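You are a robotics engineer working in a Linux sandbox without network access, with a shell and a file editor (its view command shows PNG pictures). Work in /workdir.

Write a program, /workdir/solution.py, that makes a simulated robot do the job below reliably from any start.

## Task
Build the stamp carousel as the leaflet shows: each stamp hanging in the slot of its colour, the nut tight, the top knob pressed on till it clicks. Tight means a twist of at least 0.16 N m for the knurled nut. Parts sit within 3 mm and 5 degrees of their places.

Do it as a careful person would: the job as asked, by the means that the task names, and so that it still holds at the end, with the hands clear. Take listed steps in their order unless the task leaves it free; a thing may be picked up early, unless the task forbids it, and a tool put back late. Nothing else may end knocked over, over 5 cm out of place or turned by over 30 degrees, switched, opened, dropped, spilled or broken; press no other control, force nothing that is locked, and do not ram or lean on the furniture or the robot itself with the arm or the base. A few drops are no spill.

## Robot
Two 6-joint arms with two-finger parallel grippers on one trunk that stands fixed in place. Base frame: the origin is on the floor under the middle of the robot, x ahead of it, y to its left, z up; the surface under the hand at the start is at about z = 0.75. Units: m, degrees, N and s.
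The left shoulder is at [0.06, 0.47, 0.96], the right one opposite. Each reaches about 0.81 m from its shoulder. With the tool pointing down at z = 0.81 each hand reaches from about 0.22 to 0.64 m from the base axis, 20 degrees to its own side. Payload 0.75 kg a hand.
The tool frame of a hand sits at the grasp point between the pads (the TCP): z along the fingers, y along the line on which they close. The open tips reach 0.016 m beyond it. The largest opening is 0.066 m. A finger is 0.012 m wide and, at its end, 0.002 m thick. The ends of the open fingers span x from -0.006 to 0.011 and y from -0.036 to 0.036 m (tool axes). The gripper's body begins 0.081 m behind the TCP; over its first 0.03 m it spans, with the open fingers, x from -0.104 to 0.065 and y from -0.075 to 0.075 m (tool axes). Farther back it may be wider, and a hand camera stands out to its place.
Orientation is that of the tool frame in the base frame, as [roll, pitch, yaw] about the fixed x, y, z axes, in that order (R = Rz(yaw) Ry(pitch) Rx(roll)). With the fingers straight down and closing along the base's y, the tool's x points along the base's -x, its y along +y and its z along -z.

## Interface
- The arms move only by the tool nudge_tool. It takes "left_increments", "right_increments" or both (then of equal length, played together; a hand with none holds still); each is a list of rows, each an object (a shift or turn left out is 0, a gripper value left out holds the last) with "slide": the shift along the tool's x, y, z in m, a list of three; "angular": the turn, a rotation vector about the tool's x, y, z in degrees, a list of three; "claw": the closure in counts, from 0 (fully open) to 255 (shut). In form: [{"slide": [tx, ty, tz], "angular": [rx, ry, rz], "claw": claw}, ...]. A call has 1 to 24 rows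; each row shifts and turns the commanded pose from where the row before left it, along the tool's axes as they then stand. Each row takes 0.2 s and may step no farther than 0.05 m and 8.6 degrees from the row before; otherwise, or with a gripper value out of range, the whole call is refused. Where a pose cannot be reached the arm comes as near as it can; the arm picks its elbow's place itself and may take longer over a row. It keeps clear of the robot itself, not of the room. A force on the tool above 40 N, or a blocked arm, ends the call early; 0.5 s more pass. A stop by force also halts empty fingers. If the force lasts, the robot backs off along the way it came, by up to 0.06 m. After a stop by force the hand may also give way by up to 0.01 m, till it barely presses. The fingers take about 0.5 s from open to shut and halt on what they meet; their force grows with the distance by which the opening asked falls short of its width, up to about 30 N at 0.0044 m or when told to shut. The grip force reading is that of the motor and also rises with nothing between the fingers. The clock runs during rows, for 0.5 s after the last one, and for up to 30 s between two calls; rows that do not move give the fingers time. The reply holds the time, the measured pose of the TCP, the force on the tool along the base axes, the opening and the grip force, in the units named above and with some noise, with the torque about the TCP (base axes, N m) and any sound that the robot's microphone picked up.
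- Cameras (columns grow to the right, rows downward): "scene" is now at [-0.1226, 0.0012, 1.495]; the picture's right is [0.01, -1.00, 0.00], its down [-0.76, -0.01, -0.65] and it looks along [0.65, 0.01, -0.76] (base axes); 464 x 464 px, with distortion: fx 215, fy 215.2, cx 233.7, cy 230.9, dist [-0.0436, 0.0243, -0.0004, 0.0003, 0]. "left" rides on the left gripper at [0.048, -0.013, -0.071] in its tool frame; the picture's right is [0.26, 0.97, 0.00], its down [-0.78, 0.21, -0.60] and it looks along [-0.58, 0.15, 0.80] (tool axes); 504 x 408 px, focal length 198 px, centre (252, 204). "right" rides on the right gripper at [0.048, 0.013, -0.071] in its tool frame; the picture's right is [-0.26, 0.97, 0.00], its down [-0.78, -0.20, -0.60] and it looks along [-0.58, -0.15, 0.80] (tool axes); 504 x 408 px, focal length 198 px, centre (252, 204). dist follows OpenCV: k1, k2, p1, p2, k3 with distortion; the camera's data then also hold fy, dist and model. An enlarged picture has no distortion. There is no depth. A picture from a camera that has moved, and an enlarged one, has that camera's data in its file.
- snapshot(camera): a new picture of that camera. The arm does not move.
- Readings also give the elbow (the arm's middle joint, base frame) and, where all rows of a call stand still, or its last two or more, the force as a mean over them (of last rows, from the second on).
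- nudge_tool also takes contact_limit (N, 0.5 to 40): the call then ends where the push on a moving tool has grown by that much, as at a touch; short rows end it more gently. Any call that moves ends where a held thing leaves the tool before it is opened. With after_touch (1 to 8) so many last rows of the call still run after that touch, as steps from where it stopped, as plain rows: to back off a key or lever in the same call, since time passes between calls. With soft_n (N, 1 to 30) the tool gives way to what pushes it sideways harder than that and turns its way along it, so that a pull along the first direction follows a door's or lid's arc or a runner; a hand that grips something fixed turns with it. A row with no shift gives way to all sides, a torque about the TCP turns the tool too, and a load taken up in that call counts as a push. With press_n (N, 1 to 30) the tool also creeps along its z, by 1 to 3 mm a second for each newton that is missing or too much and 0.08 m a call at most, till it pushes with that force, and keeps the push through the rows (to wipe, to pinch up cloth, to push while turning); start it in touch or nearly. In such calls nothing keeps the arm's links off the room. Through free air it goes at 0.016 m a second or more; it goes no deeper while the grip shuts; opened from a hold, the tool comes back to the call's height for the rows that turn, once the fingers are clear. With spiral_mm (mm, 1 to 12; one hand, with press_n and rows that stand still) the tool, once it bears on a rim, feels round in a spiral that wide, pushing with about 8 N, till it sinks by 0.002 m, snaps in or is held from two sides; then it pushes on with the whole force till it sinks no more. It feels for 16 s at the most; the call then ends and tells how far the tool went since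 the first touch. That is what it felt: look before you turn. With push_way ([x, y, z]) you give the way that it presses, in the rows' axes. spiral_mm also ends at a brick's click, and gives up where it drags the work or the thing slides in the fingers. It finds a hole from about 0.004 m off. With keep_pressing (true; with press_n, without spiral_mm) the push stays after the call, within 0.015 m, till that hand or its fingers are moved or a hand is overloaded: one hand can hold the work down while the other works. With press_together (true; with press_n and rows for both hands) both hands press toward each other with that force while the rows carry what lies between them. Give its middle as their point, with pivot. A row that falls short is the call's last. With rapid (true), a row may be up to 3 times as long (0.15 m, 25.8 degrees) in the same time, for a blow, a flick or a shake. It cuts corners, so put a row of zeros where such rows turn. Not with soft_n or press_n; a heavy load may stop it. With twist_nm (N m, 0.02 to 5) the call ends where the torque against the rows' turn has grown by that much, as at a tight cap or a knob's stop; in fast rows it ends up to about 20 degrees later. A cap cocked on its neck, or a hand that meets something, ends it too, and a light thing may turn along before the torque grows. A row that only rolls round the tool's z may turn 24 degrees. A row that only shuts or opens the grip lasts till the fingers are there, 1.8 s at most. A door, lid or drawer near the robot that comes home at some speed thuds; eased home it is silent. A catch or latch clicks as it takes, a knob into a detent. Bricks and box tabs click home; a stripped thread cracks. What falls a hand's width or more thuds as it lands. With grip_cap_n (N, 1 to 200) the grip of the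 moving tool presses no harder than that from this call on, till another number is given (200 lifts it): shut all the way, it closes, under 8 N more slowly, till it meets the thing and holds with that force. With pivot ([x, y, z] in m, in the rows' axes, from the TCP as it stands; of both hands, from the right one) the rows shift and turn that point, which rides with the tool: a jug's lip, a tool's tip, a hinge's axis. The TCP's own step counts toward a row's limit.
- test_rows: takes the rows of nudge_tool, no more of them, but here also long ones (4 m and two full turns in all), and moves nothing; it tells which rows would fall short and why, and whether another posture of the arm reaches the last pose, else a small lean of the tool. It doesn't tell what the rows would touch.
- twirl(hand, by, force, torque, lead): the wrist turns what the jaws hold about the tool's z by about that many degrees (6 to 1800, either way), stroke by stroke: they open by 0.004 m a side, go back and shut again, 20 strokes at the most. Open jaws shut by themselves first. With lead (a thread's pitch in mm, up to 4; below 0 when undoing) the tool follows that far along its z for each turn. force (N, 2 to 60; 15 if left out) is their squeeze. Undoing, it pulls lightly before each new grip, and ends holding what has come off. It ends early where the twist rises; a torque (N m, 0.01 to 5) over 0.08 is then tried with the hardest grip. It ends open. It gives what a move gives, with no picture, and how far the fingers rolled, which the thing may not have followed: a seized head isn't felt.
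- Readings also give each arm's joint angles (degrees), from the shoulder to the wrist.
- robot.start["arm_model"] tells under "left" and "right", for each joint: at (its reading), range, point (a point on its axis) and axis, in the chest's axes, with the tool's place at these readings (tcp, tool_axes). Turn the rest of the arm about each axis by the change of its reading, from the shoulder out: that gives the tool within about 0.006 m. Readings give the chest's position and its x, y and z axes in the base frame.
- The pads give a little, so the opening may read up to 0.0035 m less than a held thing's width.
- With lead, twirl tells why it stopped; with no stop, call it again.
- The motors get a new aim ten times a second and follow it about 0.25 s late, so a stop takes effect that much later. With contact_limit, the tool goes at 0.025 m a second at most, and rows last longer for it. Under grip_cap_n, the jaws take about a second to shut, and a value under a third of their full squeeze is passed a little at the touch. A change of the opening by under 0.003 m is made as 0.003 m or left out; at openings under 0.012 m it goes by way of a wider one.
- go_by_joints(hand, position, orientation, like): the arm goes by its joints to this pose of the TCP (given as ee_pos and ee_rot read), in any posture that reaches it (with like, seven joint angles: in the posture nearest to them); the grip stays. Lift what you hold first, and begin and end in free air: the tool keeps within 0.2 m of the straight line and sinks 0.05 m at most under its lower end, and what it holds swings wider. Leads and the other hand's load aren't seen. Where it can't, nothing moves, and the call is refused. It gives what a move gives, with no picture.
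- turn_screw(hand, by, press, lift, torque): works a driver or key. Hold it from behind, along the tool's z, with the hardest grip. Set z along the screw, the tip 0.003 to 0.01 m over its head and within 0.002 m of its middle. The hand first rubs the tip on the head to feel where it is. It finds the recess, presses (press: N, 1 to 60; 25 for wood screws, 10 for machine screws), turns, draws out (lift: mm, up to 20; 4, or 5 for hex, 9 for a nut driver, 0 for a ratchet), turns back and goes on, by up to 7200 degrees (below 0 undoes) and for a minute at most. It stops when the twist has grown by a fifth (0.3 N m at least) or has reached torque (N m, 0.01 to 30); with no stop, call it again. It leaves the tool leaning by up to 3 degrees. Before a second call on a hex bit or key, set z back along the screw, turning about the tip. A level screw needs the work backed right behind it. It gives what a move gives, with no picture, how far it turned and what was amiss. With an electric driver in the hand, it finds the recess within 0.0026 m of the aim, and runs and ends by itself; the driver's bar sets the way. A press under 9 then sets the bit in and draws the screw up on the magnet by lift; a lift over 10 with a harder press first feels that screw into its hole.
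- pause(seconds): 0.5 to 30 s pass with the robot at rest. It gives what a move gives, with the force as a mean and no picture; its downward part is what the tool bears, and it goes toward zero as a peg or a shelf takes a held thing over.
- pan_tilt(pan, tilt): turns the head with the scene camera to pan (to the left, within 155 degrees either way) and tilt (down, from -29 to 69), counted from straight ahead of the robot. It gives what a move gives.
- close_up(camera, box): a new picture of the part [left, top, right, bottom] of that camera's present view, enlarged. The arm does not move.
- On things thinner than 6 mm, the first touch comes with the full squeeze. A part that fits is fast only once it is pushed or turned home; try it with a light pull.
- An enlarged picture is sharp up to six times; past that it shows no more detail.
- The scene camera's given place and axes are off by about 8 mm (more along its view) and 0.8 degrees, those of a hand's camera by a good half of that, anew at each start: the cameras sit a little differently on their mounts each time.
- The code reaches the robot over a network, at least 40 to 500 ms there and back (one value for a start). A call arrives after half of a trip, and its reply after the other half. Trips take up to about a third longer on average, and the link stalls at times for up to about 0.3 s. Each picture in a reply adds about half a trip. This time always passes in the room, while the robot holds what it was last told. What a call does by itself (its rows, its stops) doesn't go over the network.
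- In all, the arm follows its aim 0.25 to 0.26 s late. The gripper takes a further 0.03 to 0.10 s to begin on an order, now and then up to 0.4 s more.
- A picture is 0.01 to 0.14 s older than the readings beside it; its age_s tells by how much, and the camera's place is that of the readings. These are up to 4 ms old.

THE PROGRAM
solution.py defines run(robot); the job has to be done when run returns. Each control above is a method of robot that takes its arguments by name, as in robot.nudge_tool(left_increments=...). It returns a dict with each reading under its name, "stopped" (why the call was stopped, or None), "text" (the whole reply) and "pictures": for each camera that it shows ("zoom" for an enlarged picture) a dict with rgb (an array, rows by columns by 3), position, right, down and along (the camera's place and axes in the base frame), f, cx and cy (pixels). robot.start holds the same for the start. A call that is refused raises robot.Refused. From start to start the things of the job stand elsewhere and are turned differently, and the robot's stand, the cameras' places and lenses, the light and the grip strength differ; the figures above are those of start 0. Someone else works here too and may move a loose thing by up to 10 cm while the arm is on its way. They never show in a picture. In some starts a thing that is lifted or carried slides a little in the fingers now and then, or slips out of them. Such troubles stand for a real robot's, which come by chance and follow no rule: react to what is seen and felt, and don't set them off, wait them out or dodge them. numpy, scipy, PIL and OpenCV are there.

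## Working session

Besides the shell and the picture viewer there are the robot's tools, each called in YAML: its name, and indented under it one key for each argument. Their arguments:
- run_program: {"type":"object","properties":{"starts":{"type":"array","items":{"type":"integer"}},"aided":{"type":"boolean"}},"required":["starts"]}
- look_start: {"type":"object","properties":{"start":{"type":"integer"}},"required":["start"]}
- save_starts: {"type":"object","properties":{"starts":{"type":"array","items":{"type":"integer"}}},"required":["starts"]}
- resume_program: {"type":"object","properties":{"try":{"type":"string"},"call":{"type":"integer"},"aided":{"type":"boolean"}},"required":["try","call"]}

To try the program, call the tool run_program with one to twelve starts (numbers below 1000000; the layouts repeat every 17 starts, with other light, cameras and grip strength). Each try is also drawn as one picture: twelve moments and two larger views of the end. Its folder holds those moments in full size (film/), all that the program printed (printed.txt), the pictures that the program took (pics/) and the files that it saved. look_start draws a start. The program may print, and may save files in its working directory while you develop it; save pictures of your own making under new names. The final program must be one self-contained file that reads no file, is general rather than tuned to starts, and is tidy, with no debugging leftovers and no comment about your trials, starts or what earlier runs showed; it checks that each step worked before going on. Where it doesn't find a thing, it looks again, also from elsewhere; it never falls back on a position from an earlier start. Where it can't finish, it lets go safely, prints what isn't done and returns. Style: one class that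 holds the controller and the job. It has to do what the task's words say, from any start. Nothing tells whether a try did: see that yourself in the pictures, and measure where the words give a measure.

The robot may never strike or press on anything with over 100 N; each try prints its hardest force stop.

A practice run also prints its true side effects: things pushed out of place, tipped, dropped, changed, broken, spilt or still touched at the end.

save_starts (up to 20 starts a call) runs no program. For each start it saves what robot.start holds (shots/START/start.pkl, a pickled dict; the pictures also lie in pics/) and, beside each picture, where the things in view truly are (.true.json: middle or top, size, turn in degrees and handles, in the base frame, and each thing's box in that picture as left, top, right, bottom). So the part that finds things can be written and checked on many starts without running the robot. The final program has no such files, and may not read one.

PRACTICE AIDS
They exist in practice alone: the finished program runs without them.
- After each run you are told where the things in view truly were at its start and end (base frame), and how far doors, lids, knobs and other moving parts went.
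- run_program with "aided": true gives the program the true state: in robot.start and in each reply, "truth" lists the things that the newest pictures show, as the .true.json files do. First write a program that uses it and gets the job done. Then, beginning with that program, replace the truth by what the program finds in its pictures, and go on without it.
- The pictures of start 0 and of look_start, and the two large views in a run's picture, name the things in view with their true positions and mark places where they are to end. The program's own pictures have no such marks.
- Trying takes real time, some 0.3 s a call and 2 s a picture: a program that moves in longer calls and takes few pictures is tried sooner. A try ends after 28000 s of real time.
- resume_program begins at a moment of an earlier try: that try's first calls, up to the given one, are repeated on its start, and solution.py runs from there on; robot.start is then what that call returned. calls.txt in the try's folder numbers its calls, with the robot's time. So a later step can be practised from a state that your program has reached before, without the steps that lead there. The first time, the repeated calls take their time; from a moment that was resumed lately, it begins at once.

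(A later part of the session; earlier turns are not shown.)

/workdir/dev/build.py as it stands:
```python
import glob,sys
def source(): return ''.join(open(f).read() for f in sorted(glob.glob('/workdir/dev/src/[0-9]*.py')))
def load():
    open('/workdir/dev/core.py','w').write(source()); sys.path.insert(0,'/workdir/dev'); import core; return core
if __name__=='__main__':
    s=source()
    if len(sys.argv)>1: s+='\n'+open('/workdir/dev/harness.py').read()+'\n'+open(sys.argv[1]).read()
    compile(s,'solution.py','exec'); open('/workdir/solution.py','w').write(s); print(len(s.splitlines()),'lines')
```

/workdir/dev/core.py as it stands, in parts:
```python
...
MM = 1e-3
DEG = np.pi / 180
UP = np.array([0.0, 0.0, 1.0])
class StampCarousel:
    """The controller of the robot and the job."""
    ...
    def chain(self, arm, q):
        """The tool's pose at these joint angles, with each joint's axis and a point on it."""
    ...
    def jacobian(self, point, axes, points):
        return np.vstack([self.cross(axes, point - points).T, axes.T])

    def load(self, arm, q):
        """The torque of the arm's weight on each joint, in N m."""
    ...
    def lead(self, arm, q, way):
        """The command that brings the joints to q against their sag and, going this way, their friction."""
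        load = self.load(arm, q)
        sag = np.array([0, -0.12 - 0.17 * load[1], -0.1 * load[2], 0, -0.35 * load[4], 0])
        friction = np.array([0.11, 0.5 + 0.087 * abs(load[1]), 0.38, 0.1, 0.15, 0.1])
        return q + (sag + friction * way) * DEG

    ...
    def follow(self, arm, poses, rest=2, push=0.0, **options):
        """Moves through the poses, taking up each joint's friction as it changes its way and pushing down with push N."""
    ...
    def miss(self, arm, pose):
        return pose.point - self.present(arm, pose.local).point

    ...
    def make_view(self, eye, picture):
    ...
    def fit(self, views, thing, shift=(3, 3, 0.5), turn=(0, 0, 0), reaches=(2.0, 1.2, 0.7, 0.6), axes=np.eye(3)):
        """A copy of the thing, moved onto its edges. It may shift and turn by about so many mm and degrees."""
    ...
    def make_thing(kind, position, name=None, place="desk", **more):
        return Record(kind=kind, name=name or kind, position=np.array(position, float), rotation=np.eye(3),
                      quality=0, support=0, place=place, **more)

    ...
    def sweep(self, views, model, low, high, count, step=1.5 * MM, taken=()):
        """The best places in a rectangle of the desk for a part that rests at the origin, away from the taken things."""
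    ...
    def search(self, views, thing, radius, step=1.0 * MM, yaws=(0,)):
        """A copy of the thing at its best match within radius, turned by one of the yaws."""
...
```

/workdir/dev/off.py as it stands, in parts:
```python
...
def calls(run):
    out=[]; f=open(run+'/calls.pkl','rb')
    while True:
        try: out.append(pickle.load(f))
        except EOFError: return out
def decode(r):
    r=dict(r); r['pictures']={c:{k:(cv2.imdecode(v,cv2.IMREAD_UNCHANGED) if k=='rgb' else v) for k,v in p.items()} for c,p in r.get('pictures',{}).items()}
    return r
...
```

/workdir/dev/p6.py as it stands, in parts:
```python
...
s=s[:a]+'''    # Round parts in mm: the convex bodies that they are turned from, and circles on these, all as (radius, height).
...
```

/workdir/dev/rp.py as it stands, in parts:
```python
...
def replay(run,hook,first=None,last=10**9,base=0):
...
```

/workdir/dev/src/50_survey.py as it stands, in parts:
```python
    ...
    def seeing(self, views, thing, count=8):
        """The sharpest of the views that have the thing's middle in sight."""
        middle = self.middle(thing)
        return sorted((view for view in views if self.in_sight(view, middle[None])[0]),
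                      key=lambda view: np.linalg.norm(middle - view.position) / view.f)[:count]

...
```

View /workdir/pics/a.png

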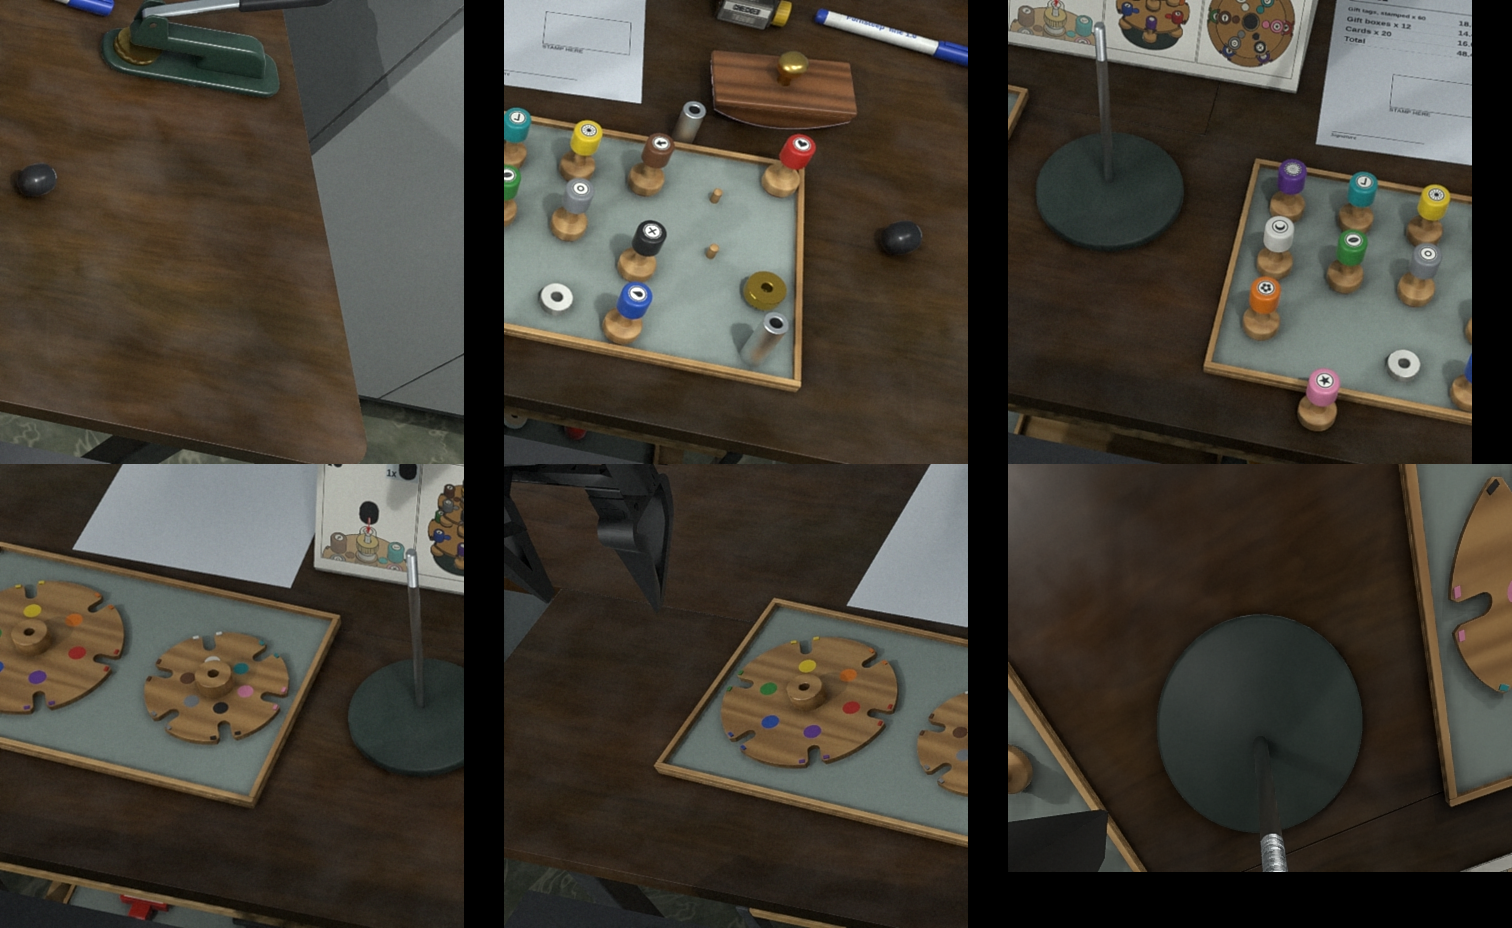

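```bash
cd /workdir/dev; cat > t54.py <<'E'
from off import *
import itertools
def first(run,n):
    out=[]; f=open(run+'/calls.pkl','rb')
    for _ in range(n): out.append(pickle.load(f))
    return out
def overview(run):
    L=first(run,20); J=StampCarousel(Record(start=decode(L[0][2]),Refused=OSError)); V=[]
    for n,kw,r in L[1:]:
        if n=='close_up' and kw['camera']=='scene': V.append(J.make_view(J.head,decode(r)['pictures']['zoom']))
    return J,V[:5]
if __name__=='__main__':
  low, high = np.array([0.18, -0.6]), np.array([0.7, 0.72])
  for run in sorted(glob.glob('/workdir/runs/03[347]_*')):
    try: J,V=overview(run)
    except Exception as e: print(run,e); continue
    if len(V)<5: continue
    for kind in J.DISCS:
        out=[]
        for place in J.sweep(V, J.make_thing(kind + " rim", UP * J.TRAY), low, high, 5):
            near = J.seeing(V, place)
            if near:
                disc = J.search(near, J.make_thing(kind, place.position), 3 * MM, yaws=np.arange(0, 60, 2) * DEG)
                f=J.fit(near, disc, (3, 3, 2), (0, 0, 3)); out.append('(%d %d) %.2f q%.2f'%(*place.position[:2]/MM,place.score,f.quality))
        print(run[-12:],kind[:5],*out,sep=' | ')
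E
OMP_NUM_THREADS=1 python3 t54.py
```

```text
s/033_start0 | large | (464 395) 0.68 q0.88 | (444 239) 0.48 q0.32 | (323 -287) 0.48 q0.31 | (512 -405) 0.46 q0.24 | (497 -257) 0.46 q0.29
s/033_start0 | small | (444 240) 0.57 q0.85 | (323 -287) 0.51 q0.34 | (452 426) 0.44 q0.27 | (513 -407) 0.43 q0.28 | (501 429) 0.41 q0.21
s/033_start1 | large | (467 426) 0.69 q0.89 | (471 255) 0.47 q0.29 | (432 -305) 0.47 q0.20 | (491 -318) 0.42 q0.22 | (518 -201) 0.42 q0.31
s/033_start1 | small | (471 255) 0.65 q0.86 | (435 -354) 0.39 q0.35 | (402 -143) 0.38 q0.26 | (491 -318) 0.38 q0.21 | (402 444) 0.37 q0.18
/033_start10 | large | (428 516) 0.66 q0.85 | (428 348) 0.48 q0.30 | (371 -237) 0.42 q0.23 | (326 -21) 0.41 q0.28 | (435 -86) 0.39 q0.20
/033_start10 | small | (428 350) 0.67 q0.83 | (326 -21) 0.45 q0.31 | (498 20) 0.43 q0.23 | (441 155) 0.42 q0.19 | (386 -33) 0.42 q0.26
/033_start11 | large | (446 510) 0.60 q0.87 | (332 -318) 0.50 q0.34 | (416 339) 0.50 q0.30 | (432 -363) 0.48 q0.29 | (437 -164) 0.38 q0.25
/033_start11 | small | (416 339) 0.65 q0.88 | (314 -243) 0.45 q0.32 | (332 -318) 0.45 q0.42 | (414 -297) 0.43 q0.21 | (432 -362) 0.42 q0.26
s/033_start2 | large | (387 354) 0.72 q0.84 | (389 189) 0.43 q0.28 | (443 -185) 0.39 q0.19 | (407 -287) 0.39 q0.20 | (482 -255) 0.38 q0.25
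s/033_start2 | small | (389 189) 0.62 q0.82 | (456 -357) 0.41 q0.27 | (324 -404) 0.39 q0.27 | (482 -254) 0.38 q0.29 | (368 -189) 0.37 q0.21
s/033_start3 | large | (428 476) 0.66 q0.86 | (561 -353) 0.55 q0.39 | (440 314) 0.51 q0.31 | (539 -245) 0.47 q0.27 | (539 -126) 0.42 q0.26
s/033_start3 | small | (440 314) 0.70 q0.83 | (561 -353) 0.56 q0.42 | (539 -125) 0.40 q0.26 | (519 -17) 0.40 q0.28 | (465 -183) 0.39 q0.30
s/033_start4 | large | (477 470) 0.67 q0.84 | (464 308) 0.46 q0.31 | (390 -254) 0.41 q0.22 | (378 -101) 0.39 q0.30 | (488 -204) 0.39 q0.31
s/033_start4 | small | (465 308) 0.69 q0.81 | (386 -252) 0.42 q0.28 | (482 -72) 0.41 q0.28 | (516 495) 0.40 q0.27 | (477 113) 0.39 q0.16
s/033_start5 | large | (423 429) 0.72 q0.91 | (398 264) 0.46 q0.34 | (477 -125) 0.43 q0.31 | (351 -332) 0.43 q0.32 | (348 -132) 0.41 q0.28
s/033_start5 | small | (398 264) 0.65 q0.89 | (350 -330) 0.50 q0.34 | (455 -315) 0.40 q0.23 | (468 453) 0.40 q0.22 | (657 11) 0.40 q0.20
s/033_start6 | large | (495 422) 0.66 q0.85 | (423 255) 0.53 q0.33 | (422 -365) 0.49 q0.35 | (390 -156) 0.42 q0.29 | (410 -321) 0.41 q0.25
s/033_start6 | small | (423 255) 0.67 q0.88 | (422 -365) 0.49 q0.37 | (381 -246) 0.39 q0.29 | (488 -225) 0.37 q0.24 | (506 -98) 0.37 q0.28
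s/033_start7 | large | (449 545) 0.63 q0.87 | (371 -215) 0.56 q0.33 | (440 377) 0.47 q0.27 | (327 -57) 0.45 q0.29 | (374 -116) 0.44 q0.29
s/033_start7 | small | (440 377) 0.67 q0.83 | (327 -56) 0.47 q0.29 | (371 -215) 0.45 q0.35 | (452 -114) 0.44 q0.28 | (443 -318) 0.42 q0.27
s/033_start8 | large | (410 501) 0.56 q0.75 | (446 335) 0.47 q0.24 | (336 -123) 0.47 q0.29 | (485 -285) 0.43 q0.28 | (411 -186) 0.41 q0.27
s/033_start8 | small | (446 335) 0.63 q0.76 | (338 -120) 0.47 q0.29 | (330 -299) 0.41 q0.35 | (566 33) 0.40 q0.25 | (350 -182) 0.40 q0.28
s/033_start9 | large | (441 452) 0.74 q0.90 | (426 282) 0.47 q0.26 | (366 -290) 0.47 q0.33 | (477 -333) 0.37 q0.25 | (390 -144) 0.37 q0.28
s/033_start9 | small | (426 282) 0.66 q0.81 | (500 95) 0.44 q0.16 | (366 -290) 0.42 q0.33 | (441 452) 0.39 q0.34 | (444 -195) 0.38 q0.30
034_start102 | large | (500 410) 0.52 q0.68 | (479 251) 0.51 q0.27 | (347 -284) 0.45 q0.32 | (402 -194) 0.43 q0.35 | (495 -303) 0.42 q0.35
034_start102 | small | (479 249) 0.57 q0.81 | (347 -284) 0.49 q0.33 | (468 -141) 0.41 q0.27 | (525 -254) 0.39 q0.27 | (500 410) 0.39 q0.41
034_start110 | large | (384 506) 0.64 q0.86 | (423 342) 0.48 q0.22 | (468 -167) 0.43 q0.27 | (327 -105) 0.43 q0.28 | (407 -168) 0.42 q0.29
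034_start110 | small | (423 342) 0.69 q0.84 | (329 -107) 0.43 q0.30 | (324 -276) 0.41 q0.32 | (452 158) 0.41 q0.16 | (365 533) 0.39 q0.24
034_start111 | large | (438 464) 0.68 q0.84 | (371 -272) 0.53 q0.30 | (425 297) 0.45 q0.29 | (392 -182) 0.36 q0.29 | (386 -72) 0.36 q0.20
034_start111 | small | (425 297) 0.67 q0.79 | (369 -272) 0.47 q0.35 | (498 110) 0.43 q0.13 | (438 464) 0.39 q0.35 | (501 -129) 0.38 q0.27
034_start112 | large | (437 519) 0.59 q0.80 | (438 350) 0.46 q0.28 | (381 -254) 0.46 q0.29 | (335 -32) 0.43 q0.33 | (402 -302) 0.41 q0.27
034_start112 | small | (437 350) 0.61 q0.83 | (335 -32) 0.48 q0.35 | (512 14) 0.45 q0.33 | (453 -98) 0.42 q0.35 | (512 -42) 0.42 q0.36
034_start114 | large | (557 507) 0.65 q0.83 | (560 341) 0.44 q0.26 | (447 -45) 0.41 q0.25 | (546 -53) 0.39 q0.26 | (476 -266) 0.39 q0.25
034_start114 | small | (560 341) 0.68 q0.80 | (557 507) 0.39 q0.34 | (446 -45) 0.39 q0.21 | (476 -267) 0.39 q0.30 | (479 -93) 0.38 q0.30
034_start115 | large | (443 342) 0.66 q0.82 | (447 159) 0.60 q0.31 | (371 -408) 0.48 q0.32 | (429 -152) 0.40 q0.22 | (455 -369) 0.39 q0.21
034_start115 | small | (447 159) 0.69 q0.86 | (371 -408) 0.51 q0.38 | (455 -368) 0.42 q0.27 | (369 -318) 0.41 q0.19 | (443 342) 0.41 q0.37
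037_start120 | large | (464 426) 0.73 q0.87 | (512 -195) 0.45 q0.29 | (468 257) 0.44 q0.30 | (429 -345) 0.41 q0.32 | (426 -297) 0.39 q0.21
037_start120 | small | (468 257) 0.62 q0.82 | (428 -347) 0.38 q0.34 | (516 -140) 0.38 q0.26 | (516 -197) 0.38 q0.28 | (401 444) 0.38 q0.20
037_start121 | large | (402 383) 0.69 q0.87 | (398 212) 0.47 q0.31 | (404 -267) 0.41 q0.27 | (444 -111) 0.41 q0.24 | (444 -165) 0.40 q0.23
037_start121 | small | (398 212) 0.62 q0.84 | (318 -383) 0.44 q0.30 | (345 -207) 0.43 q0.28 | (453 -338) 0.43 q0.23 | (476 26) 0.41 q0.16
037_start123 | large | (498 488) 0.63 q0.85 | (485 321) 0.47 q0.30 | (401 -248) 0.39 q0.26 | (456 -149) 0.39 q0.22 | (396 -93) 0.38 q0.24
037_start123 | small | (485 321) 0.66 q0.86 | (401 -248) 0.44 q0.24 | (495 125) 0.43 q0.16 | (540 515) 0.42 q0.22 | (501 -65) 0.41 q0.25
037_start124 | large | (423 416) 0.71 q0.88 | (345 -344) 0.49 q0.35 | (473 -140) 0.44 q0.29 | (396 251) 0.41 q0.30 | (344 -146) 0.38 q0.31
037_start124 | small | (345 -344) 0.58 q0.34 | (396 251) 0.55 q0.87 | (477 44) 0.41 q0.17 | (398 -252) 0.41 q0.24 | (653 -3) 0.39 q0.13
037_start126 | large | (371 -212) 0.55 q0.30 | (455 386) 0.47 q0.29 | (330 -59) 0.44 q0.24 | (377 -114) 0.41 q0.27 | (467 558) 0.40 q0.63
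037_start126 | small | (453 384) 0.52 q0.76 | (330 -54) 0.45 q0.27 | (371 -212) 0.45 q0.37 | (455 -114) 0.42 q0.23 | (443 -315) 0.39 q0.26
037_start127 | large | (447 357) 0.53 q0.29 | (408 525) 0.53 q0.72 | (336 -269) 0.45 q0.28 | (485 -161) 0.44 q0.29 | (480 -47) 0.42 q0.30
037_start127 | small | (447 359) 0.61 q0.79 | (336 -269) 0.43 q0.31 | (390 555) 0.41 q0.27 | (345 -102) 0.41 q0.30 | (480 -48) 0.40 q0.33
```

```bash
cd /workdir/dev; cat > t55.py <<'E'
import sys,pickle,traceback,numpy as np
from rp import *
run=sys.argv[1]; D=[]
def hook(M,F):
    C=M.StampCarousel; lead=C.lead; follow=C.follow
    def l(s,arm,q,way): s._l=(q,way*np.ones(6)); return lead(s,arm,q,way)
    def f(s,arm,poses,rest=2,push=0.0,**k):
        q0=arm.q; follow(s,arm,poses,rest,push,**k); q,way=s._l
        who=[x.name for x in traceback.extract_stack()[:-1] if x.name not in('f','_gr','_ft','_cs','_fop')][-3:]
        D.append(dict(n=F.n,arm=arm.name,q0=q0,q=q,way=way,load=s.load(arm,q),got=arm.q,who=who,push=push,rest=rest,held=arm.held.thing.kind if arm.held else None,miss=s.miss(arm,poses[-1]),Jac=s.jacobian(poses[-1].point,*s.chain(arm,q)[2:])[:3]))
    C.lead=l; C.follow=f
replay(run,hook)
pickle.dump(D,open('/workdir/dev/sag_%s.pkl'%run[-3:],'wb')); print(run,len(D))
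E
for r in 037_start120 037_start121 037_start123 037_start124 037_start126 037_start127 034_start102 034_start111 034_start114 034_start110; do echo /workdir/runs/$r; done | OMP_NUM_THREADS=1 xargs -P2 -n1 python3 t55.py 2>&1 | grep -v "^Not done\|built"
```

```text
/workdir/runs/037_start120 287
/workdir/runs/037_start121 571
/workdir/runs/037_start123 436
/workdir/runs/037_start124 618
/workdir/runs/037_start126 226
/workdir/runs/037_start127 572
/workdir/runs/034_start102 593
/workdir/runs/034_start111 713
diverged 106 close_up nudge_tool
CRASH 110/solution.py", line 1597, in bring
    tip = self.find_tip(arm, tilt)
  File "/workdir/runs/034_start110/solution.py", line 2035, in _ft
    finally: _overlay(s,s.last,[s.make_thing('post',s.tip(),'foot')],'tip')
                        ^^^^^^
AttributeError: 'Dev' object has no attribute 'last'

diverged 107 nudge_tool close_up
/workdir/runs/034_start110 0
/workdir/runs/034_start114 698
```

```bash
cd /workdir/dev; cat > t56.py <<'E'
import pickle,glob,numpy as np
np.set_printoptions(suppress=True,precision=2,linewidth=200)
for f in sorted(glob.glob('sag_*.pkl')):
    D=pickle.load(open(f,'rb'))
    for arm in('left','right'):
        d=[x for x in D if x['arm']==arm and x['push']==0 and x['rest']==2 and x['who'][-1]=='travel']
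        if len(d)<8: continue
        E=np.degrees([x['q']-x['got'] for x in d]); W=np.array([x['way'] for x in d]); L=np.array([x['load'] for x in d]); m=np.array([x['miss'] for x in d])*1e3
        s=''
        for j in (0,1,2,4):
            A=np.c_[np.ones(len(d)),W[:,j]]; c=np.linalg.lstsq(A,E[:,j],rcond=None)[0]; s+=' | j%d b%+.2f f%+.2f r%.2f'%(j,c[0],c[1],(E[:,j]-A@c).std())
        print(f[4:7],arm[0],'%3d'%len(d),'miss z %+.1f±%.1f'%(m[:,2].mean(),m[:,2].std()),s)
E
python3 t56.py
```

```text
102 l  22 miss z -0.2±2.1  | j0 b-0.01 f+0.06 r0.11 | j1 b+0.01 f-0.02 r0.37 | j2 b-0.04 f+0.13 r0.34 | j4 b+0.05 f+0.05 r0.21
102 r  88 miss z +0.7±2.9  | j0 b+0.05 f+0.05 r0.15 | j1 b-0.14 f-0.05 r0.34 | j2 b+0.09 f+0.13 r0.49 | j4 b-0.11 f+0.12 r0.34
111 l  77 miss z -0.2±2.5  | j0 b-0.00 f+0.09 r0.17 | j1 b-0.01 f-0.08 r0.31 | j2 b+0.03 f+0.04 r0.46 | j4 b+0.01 f+0.04 r0.33
111 r  74 miss z -0.1±1.3  | j0 b-0.04 f+0.07 r0.19 | j1 b+0.08 f-0.02 r0.29 | j2 b-0.12 f+0.05 r0.47 | j4 b+0.01 f+0.12 r0.33
114 l 105 miss z +0.0±2.5  | j0 b+0.00 f+0.08 r0.12 | j1 b+0.03 f+0.02 r0.28 | j2 b-0.08 f+0.03 r0.32 | j4 b+0.03 f+0.09 r0.26
114 r  41 miss z +0.5±1.1  | j0 b+0.05 f+0.16 r0.15 | j1 b+0.03 f-0.01 r0.20 | j2 b-0.01 f-0.13 r0.32 | j4 b+0.05 f-0.01 r0.24
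120 l  16 miss z +0.2±2.2  | j0 b-0.01 f+0.10 r0.10 | j1 b-0.01 f-0.06 r0.19 | j2 b-0.07 f+0.11 r0.21 | j4 b-0.01 f+0.08 r0.24
120 r  47 miss z +2.8±1.2  | j0 b-0.02 f+0.16 r0.12 | j1 b-0.39 f+0.09 r0.26 | j2 b+0.04 f-0.02 r0.24 | j4 b-0.01 f+0.02 r0.20
121 l  22 miss z -0.6±3.3  | j0 b-0.06 f+0.11 r0.13 | j1 b+0.04 f-0.10 r0.37 | j2 b+0.02 f+0.07 r0.41 | j4 b+0.03 f+0.17 r0.33
121 r  68 miss z +0.0±2.0  | j0 b-0.03 f-0.01 r0.11 | j1 b+0.01 f-0.05 r0.27 | j2 b-0.00 f+0.01 r0.43 | j4 b+0.03 f+0.07 r0.27
123 l  98 miss z -0.1±1.5  | j0 b+0.01 f+0.03 r0.10 | j1 b+0.02 f+0.02 r0.23 | j2 b-0.04 f+0.01 r0.28 | j4 b-0.01 f+0.02 r0.23
123 r  45 miss z +0.3±0.8  | j0 b+0.01 f-0.02 r0.11 | j1 b+0.02 f-0.06 r0.17 | j2 b-0.09 f+0.07 r0.27 | j4 b+0.01 f+0.02 r0.21
124 l  45 miss z -0.4±2.1  | j0 b+0.00 f+0.09 r0.08 | j1 b+0.13 f+0.01 r0.32 | j2 b-0.23 f+0.06 r0.32 | j4 b+0.12 f+0.03 r0.25
124 r  62 miss z +0.2±0.7  | j0 b+0.00 f+0.07 r0.14 | j1 b+0.03 f+0.10 r0.17 | j2 b-0.23 f+0.13 r0.29 | j4 b+0.10 f+0.07 r0.26
126 l  33 miss z +0.3±0.8  | j0 b+0.05 f+0.10 r0.10 | j1 b+0.02 f+0.02 r0.16 | j2 b-0.15 f+0.17 r0.30 | j4 b+0.06 f+0.04 r0.24
126 r 168 miss z +0.3±0.6  | j0 b-0.03 f+0.11 r0.12 | j1 b-0.02 f+0.04 r0.15 | j2 b-0.08 f+0.10 r0.25 | j4 b+0.02 f+0.04 r0.21
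127 l  83 miss z -0.1±1.9  | j0 b-0.05 f+0.06 r0.12 | j1 b-0.01 f+0.02 r0.24 | j2 b-0.00 f-0.00 r0.33 | j4 b-0.01 f+0.06 r0.23
127 r  25 miss z -0.3±0.6  | j0 b+0.01 f+0.05 r0.16 | j1 b-0.05 f+0.07 r0.16 | j2 b+0.04 f+0.04 r0.25 | j4 b-0.06 f+0.10 r0.17
```

```bash
cd /workdir/dev; cat > t57.py <<'E'
import pickle,glob,numpy as np,collections
np.set_printoptions(suppress=True,precision=2,linewidth=200)
for r,arm in(('120','right'),('124','right'),('102','right'),('127','left')):
    D=pickle.load(open('sag_%s.pkl'%r,'rb')); G=collections.defaultdict(list)
    for x in D:
        if x['arm']==arm and x['push']==0: G['/'.join(x['who'][-3:])].append(x)
    print(r)
    for k,d in G.items():
        if len(d)<5: continue
        E=np.degrees([x['q']-x['got'] for x in d]); m=np.array([x['miss'] for x in d])*1e3
        print('  %-34s %3d'%(k,len(d)),'miss',m.mean(0).round(1),m.std(0).round(1),'E',E.mean(0)[[0,1,2,4]],E.std(0)[[0,1,2,4]],'load %.1f'%np.mean([x['load'][1] for x in d]))
E
python3 t57.py
```

```text
120
  pick/pick/travel                     7 miss [ 1.7 -0.6  2.5] [0.9 0.3 1.1] E [-0.   -0.28 -0.04  0.02] [0.04 0.18 0.11 0.19] load 6.5
  grasp/move/move                     21 miss [ 1.8 -0.3  3. ] [0.8 0.4 1.3] E [ 0.01 -0.42  0.09 -0.13] [0.05 0.17 0.15 0.21] load 6.7
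  release/move/move                    7 miss [ 1.7 -0.1  3.2] [0.6 0.5 1.4] E [-0.02 -0.32 -0.   -0.05] [0.01 0.15 0.16 0.25] load 9.0
  hang/check_slots/travel             12 miss [ 1.3 -0.2  3.2] [1.2 0.9 1.1] E [ 0.13 -0.32  0.07 -0.03] [0.07 0.21 0.36 0.24] load 9.4
  move/settle/settle                  71 miss [ 2.4 -0.7  2.8] [0.7 0.8 1.9] E [-0.01 -0.31  0.06 -0.06] [0.06 0.14 0.34 0.29] load 9.1
  grasp/settle/settle                 29 miss [ 1.8 -1.   2.9] [0.6 0.4 0.8] E [-0.02 -0.4   0.09 -0.04] [0.08 0.09 0.09 0.17] load 7.2
  hang/slide_in/travel                11 miss [ 2.1 -0.1  3.5] [0.8 0.5 0.8] E [ 0.05 -0.32 -0.02 -0.05] [0.07 0.13 0.23 0.21] load 9.1
  slide_in/move/move                  39 miss [ 3.4 -0.5  3.5] [2.6 0.8 0.9] E [-0.07 -0.28 -0.08 -0.02] [0.18 0.18 0.38 0.3 ] load 9.4
  swing/move/move                     10 miss [ 1.7 -0.5  1.4] [0.9 0.3 2. ] E [ 0.05 -0.08 -0.08  0.02] [0.05 0.16 0.35 0.38] load 9.7
  attempt/hang/swing                   5 miss [ 3.  -0.3  4. ] [0.7 0.3 0.3] E [-0.06 -0.33 -0.06 -0.08] [0.1  0.15 0.29 0.2 ] load 9.7
  hang/swing/release                   5 miss [ 0.7 -0.2 -0.4] [0.5 0.1 0.4] E [ 0.   -0.    0.08 -0.16] [0.03 0.02 0.07 0.12] load 9.7
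  recover/park/travel                  7 miss [-1.6 -0.4  3. ] [0.2 0.2 0.6] E [-0.29 -0.81  0.09  0.07] [0.08 0.09 0.14 0.14] load 2.4
  recover/move/move                    6 miss [ 1.3 -0.7  4.6] [0.2 0.3 1.1] E [-0.02 -0.72  0.61 -0.55] [0.02 0.12 0.28 0.2 ] load 9.5
124
  travel/park/travel                   9 miss [-0.3 -0.2  0.5] [0.6 1.  0.4] E [-0.12 -0.17  0.05 -0.05] [0.27 0.09 0.11 0.15] load 2.4
  pick/pick/travel                    17 miss [ 0.3  0.1 -0.1] [0.6 0.8 0.6] E [-0.03  0.05 -0.06  0.01] [0.12 0.1  0.15 0.19] load 6.3
  grasp/move/move                     54 miss [0.3 0.1 0.2] [0.5 0.5 0.6] E [-0.    0.02 -0.07  0.03] [0.07 0.11 0.15 0.16] load 6.5
  shift_aside/put_down/travel          5 miss [-0.4  0.6 -0.2] [0.8 0.2 0.5] E [ 0.08  0.09 -0.13  0.05] [0.04 0.14 0.25 0.21] load 8.8
  put_down/move/move                   6 miss [-0.2  0.4 -1.1] [0.6 0.4 0.4] E [ 0.06  0.15 -0.06 -0.1 ] [0.04 0.1  0.15 0.09] load 8.3
  shift_aside/put_down/release         5 miss [ 0.1  0.1 -0.1] [0.1 0.2 0.1] E [-0.    0.    0.01 -0.05] [0.01 0.01 0.02 0.06] load 8.9
  release/move/move                   18 miss [0.3 0.3 0.8] [0.5 0.3 0.6] E [-0.    0.08 -0.3   0.21] [0.01 0.17 0.35 0.3 ] load 9.0
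  hang/check_slots/travel             15 miss [0.4 0.4 0.8] [0.9 0.5 0.7] E [-0.02  0.03 -0.18  0.07] [0.09 0.21 0.4  0.29] load 9.1
  hang/slide_in/travel                12 miss [-0.1  0.7  0.2] [0.6 0.6 0.5] E [ 0.04  0.23 -0.46  0.34] [0.09 0.16 0.28 0.25] load 8.7
  slide_in/move/move                  36 miss [-0.2  0.3  0. ] [0.6 0.4 0.6] E [ 0.04  0.06 -0.12  0.1 ] [0.07 0.16 0.33 0.3 ] load 9.0
  swing/move/move                     24 miss [-0.1  0.1 -0.3] [0.4 0.7 0.8] E [ 0.02  0.08 -0.1   0.07] [0.06 0.12 0.28 0.29] load 9.4
  attempt/hang/swing                  12 miss [0.  0.6 0.3] [0.4 0.7 0.4] E [ 0.05  0.03 -0.09 -0.03] [0.06 0.24 0.43 0.34] load 9.4
  hang/swing/release                  12 miss [-0. -0. -0.] [0.2 0.2 0.8] E [-0.02 -0.01  0.03 -0.02] [0.02 0.03 0.2  0.24] load 9.4
  move/settle/settle                   9 miss [-0.5  0.4  0.1] [0.7 0.5 1.6] E [ 0.03  0.01 -0.05  0.07] [0.04 0.11 0.18 0.16] load 9.1
  grasp/settle/settle                 10 miss [-0.1  0.  -0.2] [0.7 0.8 0.9] E [ 0.02 -0.    0.09 -0.14] [0.07 0.1  0.12 0.12] load 6.4
102
  bring/find_tip/travel               10 miss [ 0.1 -0.1  1.1] [1.  0.8 1.8] E [ 0.09 -0.13  0.05 -0.04] [0.13 0.34 0.52 0.3 ] load 9.0
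  pick/pick/travel                    20 miss [ 0.6 -0.3  1.3] [0.6 0.6 1.3] E [ 0.02 -0.22  0.15 -0.22] [0.11 0.25 0.24 0.28] load 6.7
  grasp/move/move                     57 miss [ 0.6 -0.2  1. ] [0.8 0.7 1.2] E [ 0.01 -0.19  0.14 -0.2 ] [0.08 0.22 0.23 0.3 ] load 6.8
  bring/enter/travel                   5 miss [-1.   0.8 -6.3] [1.  0.8 5.6] E [ 0.21  0.23  0.7  -0.63] [0.19 0.36 0.51 0.39] load 9.1
  enter/move/move                      5 miss [-0.5  0.8  0.3] [0.5 0.4 0.9] E [ 0.14 -0.06  0.05 -0.12] [0.12 0.07 0.25 0.29] load 9.1
  release/move/move                   19 miss [ 0.1 -0.5  0.5] [0.5 0.8 2.1] E [-0.   -0.19  0.25 -0.14] [0.04 0.32 0.38 0.2 ] load 9.0
  hang/check_slots/travel             17 miss [ 0.4 -0.   0.8] [1.  1.1 0.8] E [ 0.06 -0.18  0.19 -0.16] [0.16 0.27 0.56 0.37] load 9.1
  hang/slide_in/travel                12 miss [0.4 0.3 1.7] [1.  0.8 0.7] E [ 0.06 -0.12 -0.1   0.04] [0.18 0.28 0.46 0.28] load 8.5
  slide_in/move/move                  36 miss [0.5 0.1 1.6] [0.5 0.7 1. ] E [ 0.07 -0.26  0.2  -0.19] [0.07 0.27 0.42 0.35] load 8.8
  move/settle/settle                  53 miss [-0.3 -0.2  0.8] [0.8 0.8 1.7] E [ 0.09 -0.32  0.45 -0.32] [0.08 0.21 0.41 0.29] load 8.7
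  swing/move/move                     26 miss [0.4 0.3 0.4] [0.7 0.7 1.8] E [ 0.06 -0.14  0.21 -0.27] [0.07 0.23 0.44 0.41] load 9.2
  attempt/hang/swing                  13 miss [0.7 0.8 1.8] [0.7 0.7 1. ] E [ 0.07 -0.16 -0.02 -0.14] [0.05 0.28 0.38 0.3 ] load 9.2
  hang/swing/release                  13 miss [ 0.2 -0.2 -0.9] [0.5 0.3 1.4] E [ 0.02  0.01  0.15 -0.17] [0.05 0.04 0.21 0.28] load 9.2
  inspect/inspect/travel               6 miss [ 0.4 -0.4  0.2] [0.9 0.6 1.5] E [-0.   -0.08  0.11 -0.12] [0.14 0.26 0.16 0.05] load 6.2
  grasp/settle/settle                 29 miss [ 0.9 -1.   0.7] [0.7 0.6 0.9] E [ 0.   -0.17  0.19 -0.25] [0.08 0.12 0.16 0.18] load 7.1
  tighten/move/move                   26 miss [-0.4 -0.1  1.5] [0.7 0.6 1.2] E [ 0.08 -0.41  0.47 -0.33] [0.06 0.13 0.35 0.27] load 9.1
  attempt/tighten/screw               25 miss [ 0.2  0.1 -0.2] [0.1 0.1 0.1] E [ 0.12 -0.24  0.65 -0.62] [0.03 0.14 0.29 0.27] load 9.1
  attempt/tighten/stroke              24 miss [0.  0.3 3.1] [0.5 0.4 0.4] E [ 0.06 -0.35  0.09 -0.1 ] [0.05 0.2  0.37 0.26] load 9.1
127
  bring/find_tip/travel               14 miss [-0.   0.2 -0.8] [0.8 0.7 2. ] E [-0.06  0.08  0.    0.04] [0.1  0.21 0.3  0.2 ] load 8.1
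  pick/pick/travel                    19 miss [-0.2  0.  -1. ] [1.1 1.2 1.9] E [-0.01  0.06  0.07 -0.09] [0.07 0.25 0.46 0.29] load 8.6
  grasp/move/move                     57 miss [ 0.1 -0.1  0.2] [0.5 0.5 1.2] E [-0.   -0.01  0.   -0.03] [0.05 0.18 0.29 0.27] load 8.7
  move/settle/settle                  24 miss [ 0.3 -0.2  0.4] [0.6 0.5 1.2] E [-0.01  0.   -0.08  0.01] [0.04 0.06 0.2  0.17] load 7.3
  bring/enter/travel                   7 miss [0.6 0.1 1.2] [0.9 0.9 2.3] E [-0.05 -0.18  0.08 -0.19] [0.11 0.27 0.33 0.24] load 8.0
  enter/move/move                      7 miss [0.4 0.  0.4] [0.4 0.3 0.4] E [-0.01 -0.03 -0.   -0.07] [0.04 0.07 0.14 0.21] load 8.0
  thread/bring/enter                   6 miss [ 0.1  0.  -0.3] [0.4 0.3 0.9] E [-0.03  0.1  -0.11  0.09] [0.06 0.06 0.12 0.15] load 7.9
  thread/move/move                     6 miss [-0.3  0.2 -0.4] [0.5 0.3 0.6] E [ 0.02  0.06 -0.04  0.11] [0.05 0.12 0.2  0.14] load 8.0
  attempt/thread/release               5 miss [-0.1  0.   0.3] [0.  0.1 0.1] E [ 0.   -0.02 -0.02  0.06] [0.01 0.02 0.03 0.04] load 8.0
  release/move/move                   19 miss [ 0.4 -0.3  1.3] [0.7 0.5 0.8] E [ 0.01 -0.08 -0.13  0.09] [0.03 0.12 0.26 0.17] load 7.2
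  thread/find_on_post/travel           6 miss [-0.  -0.3  1.1] [0.3 0.4 2.7] E [ 0.03 -0.14  0.03 -0.07] [0.05 0.31 0.1  0.16] load 6.5
  hang/check_slots/travel             14 miss [ 0.5 -0.4  0.1] [0.7 0.6 1.1] E [-0.04  0.11 -0.18  0.05] [0.08 0.15 0.18 0.17] load 6.9
  free_spot/park/travel                8 miss [-0.4  0.5  0.3] [0.7 0.7 0.7] E [-0.17 -0.1   0.03  0.02] [0.18 0.13 0.21 0.15] load 2.4
  hang/slide_in/travel                12 miss [0.8 0.2 0.4] [0.9 0.8 1.1] E [-0.13 -0.03 -0.02 -0.08] [0.14 0.19 0.26 0.22] load 6.1
  slide_in/move/move                  36 miss [ 0.4 -0.4  0.3] [0.5 0.5 0.6] E [ 0.01  0.   -0.05 -0.05] [0.09 0.12 0.15 0.16] load 6.4
  swing/move/move                     24 miss [ 0.2 -0.3 -0.1] [0.6 0.6 0.8] E [ 0.01  0.03 -0.01 -0.09] [0.05 0.11 0.13 0.16] load 6.8
  attempt/hang/swing                  12 miss [ 0.2 -1.3  0.5] [0.5 0.9 0.4] E [ 0.09  0.05 -0.2   0.05] [0.09 0.15 0.27 0.24] load 6.8
  hang/swing/release                  12 miss [-0.1  0.1  0.1] [0.3 0.3 0.1] E [-0.01 -0.01 -0.02  0.07] [0.02 0.02 0.05 0.08] load 6.8
  tighten/move/move                   16 miss [-0.1 -0.2 -0.2] [0.5 0.3 0.8] E [ 0.01  0.05 -0.05  0.03] [0.04 0.12 0.18 0.16] load 8.1
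  attempt/tighten/screw               15 miss [ 0.   0.  -0.1] [0. 0. 0.] E [-0.    0.02 -0.02  0.01] [0.01 0.03 0.05 0.05] load 8.1
  attempt/tighten/stroke              14 miss [ 0.1 -0.   0.2] [0.3 0.3 0.3] E [ 0.03  0.05 -0.12  0.12] [0.06 0.09 0.14 0.12] load 8.1
```

```bash
cd /workdir/dev; cat > t58.py <<'E'
from t54 import *
low, high = np.array([0.18, -0.6]), np.array([0.7, 0.72])
for run in ['037_start126','037_start127','037_start124','034_start102','034_start115','033_start7','033_start8','033_start3','033_start11']:
    J,V=overview('/workdir/runs/'+run)
    st=J.sweep(V, J.make_thing("stamp", UP * (J.TRAY - MM)), low, high, 15)
    print(run,'stamps',' '.join('%.2f'%s.score for s in st[8:]),'| foot',' '.join('%.2f'%s.score for s in J.sweep(V, J.make_thing("foot", UP * J.DESK), low, high, 3)))
    for kind in J.DISCS:
      for step in (1.5,2.5):
        out=[]; t0=time.time()
        for place in J.sweep(V, J.make_thing(kind + " rim", UP * J.TRAY), low, high, 4,step*MM,st[:12]):
            near = J.seeing(V, place)
            if near:
                disc = J.search(near, J.make_thing(kind, place.position), 4 * MM, yaws=np.arange(0, 60, 2) * DEG)
                f=J.fit(near, disc, (3, 3, 2), (0, 0, 3)); out.append('(%d %d) %.2f q%.2f'%(*place.position[:2]/MM,place.score,f.quality))
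        print('   ',kind[:5],step,*out,'%.1fs'%(time.time()-t0),sep=' | ')
E
OMP_NUM_THREADS=1 python3 t58.py
```

```text
037_start126 stamps 0.62 0.61 0.61 0.57 0.48 0.38 0.37 | foot 0.67 0.36 0.31
    | large | 1.5 | (371 -212) 0.55 q0.30 | (455 386) 0.47 q0.29 | (330 -59) 0.44 q0.24 | (467 558) 0.40 q0.63 | 0.6s
    | large | 2.5 | (371 -211) 0.54 q0.30 | (468 558) 0.49 q0.64 | (456 386) 0.45 q0.29 | (331 -56) 0.44 q0.28 | 0.3s
    | small | 1.5 | (453 384) 0.52 q0.76 | (330 -54) 0.45 q0.27 | (371 -212) 0.45 q0.37 | (443 -315) 0.39 q0.26 | 0.6s
    | small | 2.5 | (453 383) 0.51 q0.76 | (331 -56) 0.44 q0.27 | (371 -211) 0.43 q0.39 | (441 -316) 0.39 q0.28 | 0.3s
037_start127 stamps 0.65 0.61 0.60 0.58 0.42 0.40 0.40 | foot 0.76 0.36 0.35
    | large | 1.5 | (447 357) 0.53 q0.29 | (408 525) 0.53 q0.72 | (336 -269) 0.45 q0.28 | (344 -98) 0.37 q0.27 | 0.6s
    | large | 2.5 | (408 526) 0.53 q0.72 | (448 358) 0.50 q0.29 | (336 -268) 0.43 q0.31 | (676 106) 0.37 q0.21 | 0.3s
    | small | 1.5 | (447 359) 0.61 q0.79 | (336 -269) 0.43 q0.31 | (390 555) 0.41 q0.27 | (345 -102) 0.41 q0.30 | 0.5s
    | small | 2.5 | (446 358) 0.57 q0.79 | (391 556) 0.43 q0.28 | (336 -268) 0.40 q0.32 | (408 526) 0.38 q0.36 | 0.3s
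037_start124 stamps 0.72 0.69 0.63 0.59 0.51 0.44 0.42 | foot 0.76 0.39 0.37
    | large | 1.5 | (423 416) 0.71 q0.88 | (345 -344) 0.49 q0.35 | (396 251) 0.41 q0.30 | (479 -452) 0.38 q0.25 | 0.5s
    | large | 2.5 | (423 416) 0.71 q0.88 | (346 -343) 0.47 q0.30 | (396 251) 0.39 q0.29 | (481 -453) 0.36 q0.24 | 0.2s
    | small | 1.5 | (345 -344) 0.58 q0.34 | (396 251) 0.55 q0.87 | (477 44) 0.41 q0.17 | (653 -3) 0.39 q0.13 | 0.5s
    | small | 2.5 | (346 -343) 0.60 q0.35 | (396 251) 0.53 q0.87 | (466 441) 0.40 q0.24 | (478 43) 0.38 q0.18 | 0.2s
034_start102 stamps 0.72 0.69 0.69 0.67 0.40 0.38 0.38 | foot 0.73 0.37 0.31
    | large | 1.5 | (500 410) 0.52 q0.68 | (479 251) 0.51 q0.27 | (347 -284) 0.45 q0.32 | (539 -404) 0.39 q0.29 | 0.7s
    | large | 2.5 | (501 411) 0.58 q0.68 | (478 251) 0.50 q0.30 | (541 -406) 0.46 q0.29 | (346 -283) 0.45 q0.28 | 0.3s
    | small | 1.5 | (479 249) 0.57 q0.81 | (347 -284) 0.49 q0.33 | (500 410) 0.39 q0.41 | (488 443) 0.34 q0.19 | 0.6s
    | small | 2.5 | (478 251) 0.55 q0.80 | (346 -283) 0.50 q0.35 | (541 -408) 0.43 q0.31 | (488 443) 0.37 q0.24 | 0.3s
034_start115 stamps 0.65 0.65 0.64 0.53 0.43 0.42 0.41 | foot 0.71 0.35 0.34
    | large | 1.5 | (443 342) 0.66 q0.82 | (447 159) 0.60 q0.31 | (371 -408) 0.48 q0.32 | (606 -435) 0.38 q0.28 | 0.6s
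    | large | 2.5 | (443 343) 0.68 q0.82 | (448 161) 0.57 q0.27 | (371 -408) 0.48 q0.32 | (606 -436) 0.38 q0.24 | 0.2s
    | small | 1.5 | (447 159) 0.69 q0.86 | (371 -408) 0.51 q0.38 | (443 342) 0.41 q0.37 | (455 -369) 0.40 q0.27 | 0.5s
    | small | 2.5 | (448 161) 0.68 q0.85 | (371 -408) 0.51 q0.38 | (441 376) 0.41 q0.21 | (456 -368) 0.41 q0.27 | 0.2s
033_start7 stamps 0.65 0.65 0.61 0.61 0.53 0.38 0.38 | foot 0.68 0.38 0.34
    | large | 1.5 | (449 545) 0.63 q0.87 | (371 -215) 0.56 q0.33 | (440 377) 0.47 q0.27 | (327 -57) 0.45 q0.29 | 0.7s
    | large | 2.5 | (448 543) 0.62 q0.87 | (371 -213) 0.55 q0.33 | (438 376) 0.43 q0.32 | (328 -58) 0.41 q0.27 | 0.3s
    | small | 1.5 | (440 377) 0.67 q0.83 | (327 -56) 0.47 q0.29 | (371 -215) 0.45 q0.35 | (443 -318) 0.42 q0.27 | 0.7s
    | small | 2.5 | (438 376) 0.60 q0.83 | (326 -56) 0.44 q0.28 | (371 -213) 0.43 q0.35 | (443 -318) 0.42 q0.27 | 0.3s
033_start8 stamps 0.64 0.63 0.60 0.59 0.49 0.43 0.40 | foot 0.72 0.37 0.31
    | large | 1.5 | (410 501) 0.56 q0.75 | (446 335) 0.47 q0.24 | (336 -123) 0.47 q0.29 | (330 -299) 0.38 q0.32 | 0.6s
    | large | 2.5 | (408 501) 0.58 q0.76 | (446 336) 0.44 q0.24 | (336 -121) 0.42 q0.29 | (331 -298) 0.36 q0.31 | 0.3s
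    | small | 1.5 | (446 335) 0.63 q0.76 | (338 -120) 0.47 q0.29 | (330 -299) 0.41 q0.35 | (408 501) 0.38 q0.34 | 0.5s
    | small | 2.5 | (446 333) 0.56 q0.76 | (338 -121) 0.43 q0.33 | (408 501) 0.39 q0.37 | (401 358) 0.38 q0.21 | 0.2s
033_start3 stamps 0.59 0.57 0.56 0.52 0.42 0.37 0.35 | foot 0.73 0.37 0.37
    | large | 1.5 | (428 476) 0.66 q0.86 | (561 -353) 0.55 q0.39 | (440 314) 0.51 q0.31 | (473 306) 0.35 q0.19 | 0.5s
    | large | 2.5 | (428 476) 0.66 q0.86 | (561 -353) 0.55 q0.40 | (438 313) 0.49 q0.31 | (473 306) 0.35 q0.20 | 0.3s
    | small | 1.5 | (440 314) 0.70 q0.83 | (561 -353) 0.56 q0.42 | (344 -182) 0.39 q0.26 | (341 -131) 0.38 q0.27 | 0.5s
    | small | 2.5 | (438 313) 0.69 q0.82 | (561 -353) 0.56 q0.43 | (343 -181) 0.40 q0.27 | (458 511) 0.39 q0.24 | 0.3s
033_start11 stamps 0.71 0.71 0.70 0.69 0.49 0.45 0.43 | foot 0.86 0.39 0.35
    | large | 1.5 | (446 510) 0.60 q0.87 | (416 339) 0.50 q0.30 | (432 -363) 0.48 q0.29 | (335 -320) 0.42 q0.36 | 0.6s
    | large | 2.5 | (446 511) 0.55 q0.86 | (433 -363) 0.47 q0.29 | (333 -318) 0.46 q0.33 | (416 341) 0.46 q0.27 | 0.3s
    | small | 1.5 | (416 339) 0.65 q0.88 | (332 -318) 0.45 q0.42 | (414 -297) 0.43 q0.21 | (432 -362) 0.42 q0.26 | 0.5s
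    | small | 2.5 | (416 341) 0.58 q0.88 | (331 -318) 0.42 q0.42 | (433 -363) 0.41 q0.29 | (413 -298) 0.39 q0.22 | 0.2s
```

```bash
cd /workdir/dev; cat > t59.py <<'E'
from t54 import *
low, high = np.array([0.18, -0.6]), np.array([0.7, 0.72])
for run in sorted(glob.glob('/workdir/runs/03[347]_*')):
    J,V=overview(run)
    st=J.sweep(V, J.make_thing("stamp", UP * (J.TRAY - MM)), low, high, 16)
    F=[J.fit(J.seeing(V, s), s, (3, 3, 1)) for s in st]
    print(run[-12:],' '.join('%.2f/%.2f'%(s.score,f.quality) for s,f in list(zip(st,F))[9:]),'| min q %.2f'%min(f.quality for f in F[:12]))
E
OMP_NUM_THREADS=1 python3 t59.py
```

```text
s/033_start0 0.70/0.77 0.65/0.73 0.65/0.76 0.42/0.31 0.41/0.34 0.40/0.36 0.38/0.31 | min q 0.73
s/033_start1 0.69/0.73 0.67/0.79 0.65/0.69 0.42/0.34 0.42/0.29 0.41/0.27 0.38/0.30 | min q 0.69
/033_start10 0.70/0.77 0.69/0.81 0.57/0.66 0.46/0.38 0.34/0.29 0.34/0.20 0.33/0.28 | min q 0.66
/033_start11 0.71/0.79 0.70/0.76 0.69/0.78 0.49/0.41 0.45/0.24 0.43/0.33 0.39/0.26 | min q 0.75
s/033_start2 0.67/0.71 0.67/0.73 0.66/0.72 0.43/0.30 0.42/0.24 0.37/0.33 0.36/0.26 | min q 0.71
s/033_start3 0.57/0.62 0.56/0.70 0.52/0.62 0.42/0.39 0.37/0.30 0.35/0.40 0.34/0.31 | min q 0.62
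s/033_start4 0.69/0.78 0.66/0.74 0.55/0.77 0.37/0.25 0.36/0.19 0.34/0.32 0.32/0.32 | min q 0.73
s/033_start5 0.66/0.76 0.65/0.76 0.53/0.57 0.53/0.45 0.43/0.29 0.39/0.20 0.36/0.24 | min q 0.57
s/033_start6 0.66/0.80 0.63/0.65 0.59/0.69 0.49/0.35 0.43/0.40 0.39/0.23 0.37/0.30 | min q 0.65
s/033_start7 0.65/0.75 0.61/0.66 0.61/0.76 0.53/0.41 0.38/0.33 0.38/0.30 0.37/0.31 | min q 0.66
s/033_start8 0.63/0.71 0.60/0.65 0.59/0.66 0.49/0.42 0.43/0.33 0.40/0.43 0.35/0.19 | min q 0.64
s/033_start9 0.61/0.69 0.61/0.66 0.53/0.64 0.36/0.30 0.35/0.31 0.34/0.13 0.33/0.25 | min q 0.64
034_start102 0.69/0.82 0.69/0.73 0.67/0.70 0.40/0.42 0.38/0.27 0.38/0.41 0.37/0.35 | min q 0.70
034_start110 0.68/0.69 0.66/0.73 0.61/0.73 0.48/0.43 0.43/0.36 0.36/0.29 0.35/0.31 | min q 0.69
034_start111 0.60/0.65 0.50/0.61 0.45/0.60 0.41/0.32 0.35/0.26 0.35/0.24 0.34/0.29 | min q 0.60
034_start112 0.66/0.79 0.66/0.68 0.58/0.62 0.52/0.50 0.39/0.36 0.36/0.31 0.36/0.33 | min q 0.62
034_start114 0.64/0.57 0.61/0.65 0.54/0.58 0.39/0.29 0.38/0.37 0.37/0.35 0.36/0.25 | min q 0.57
034_start115 0.65/0.78 0.64/0.74 0.53/0.65 0.43/0.27 0.42/0.31 0.41/0.34 0.38/0.33 | min q 0.65
037_start120 0.68/0.69 0.67/0.72 0.66/0.73 0.40/0.39 0.39/0.24 0.38/0.25 0.34/0.16 | min q 0.69
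037_start121 0.63/0.70 0.62/0.76 0.54/0.66 0.49/0.39 0.44/0.25 0.43/0.32 0.40/0.37 | min q 0.66
037_start123 0.66/0.74 0.64/0.71 0.57/0.70 0.35/0.23 0.34/0.31 0.34/0.19 0.32/0.26 | min q 0.70
037_start124 0.69/0.77 0.63/0.74 0.59/0.64 0.51/0.43 0.44/0.32 0.42/0.23 0.39/0.22 | min q 0.64
037_start126 0.61/0.64 0.61/0.68 0.57/0.67 0.48/0.36 0.38/0.22 0.37/0.40 0.37/0.35 | min q 0.64
037_start127 0.61/0.71 0.60/0.76 0.58/0.64 0.42/0.35 0.40/0.42 0.40/0.38 0.37/0.24 | min q 0.64
```

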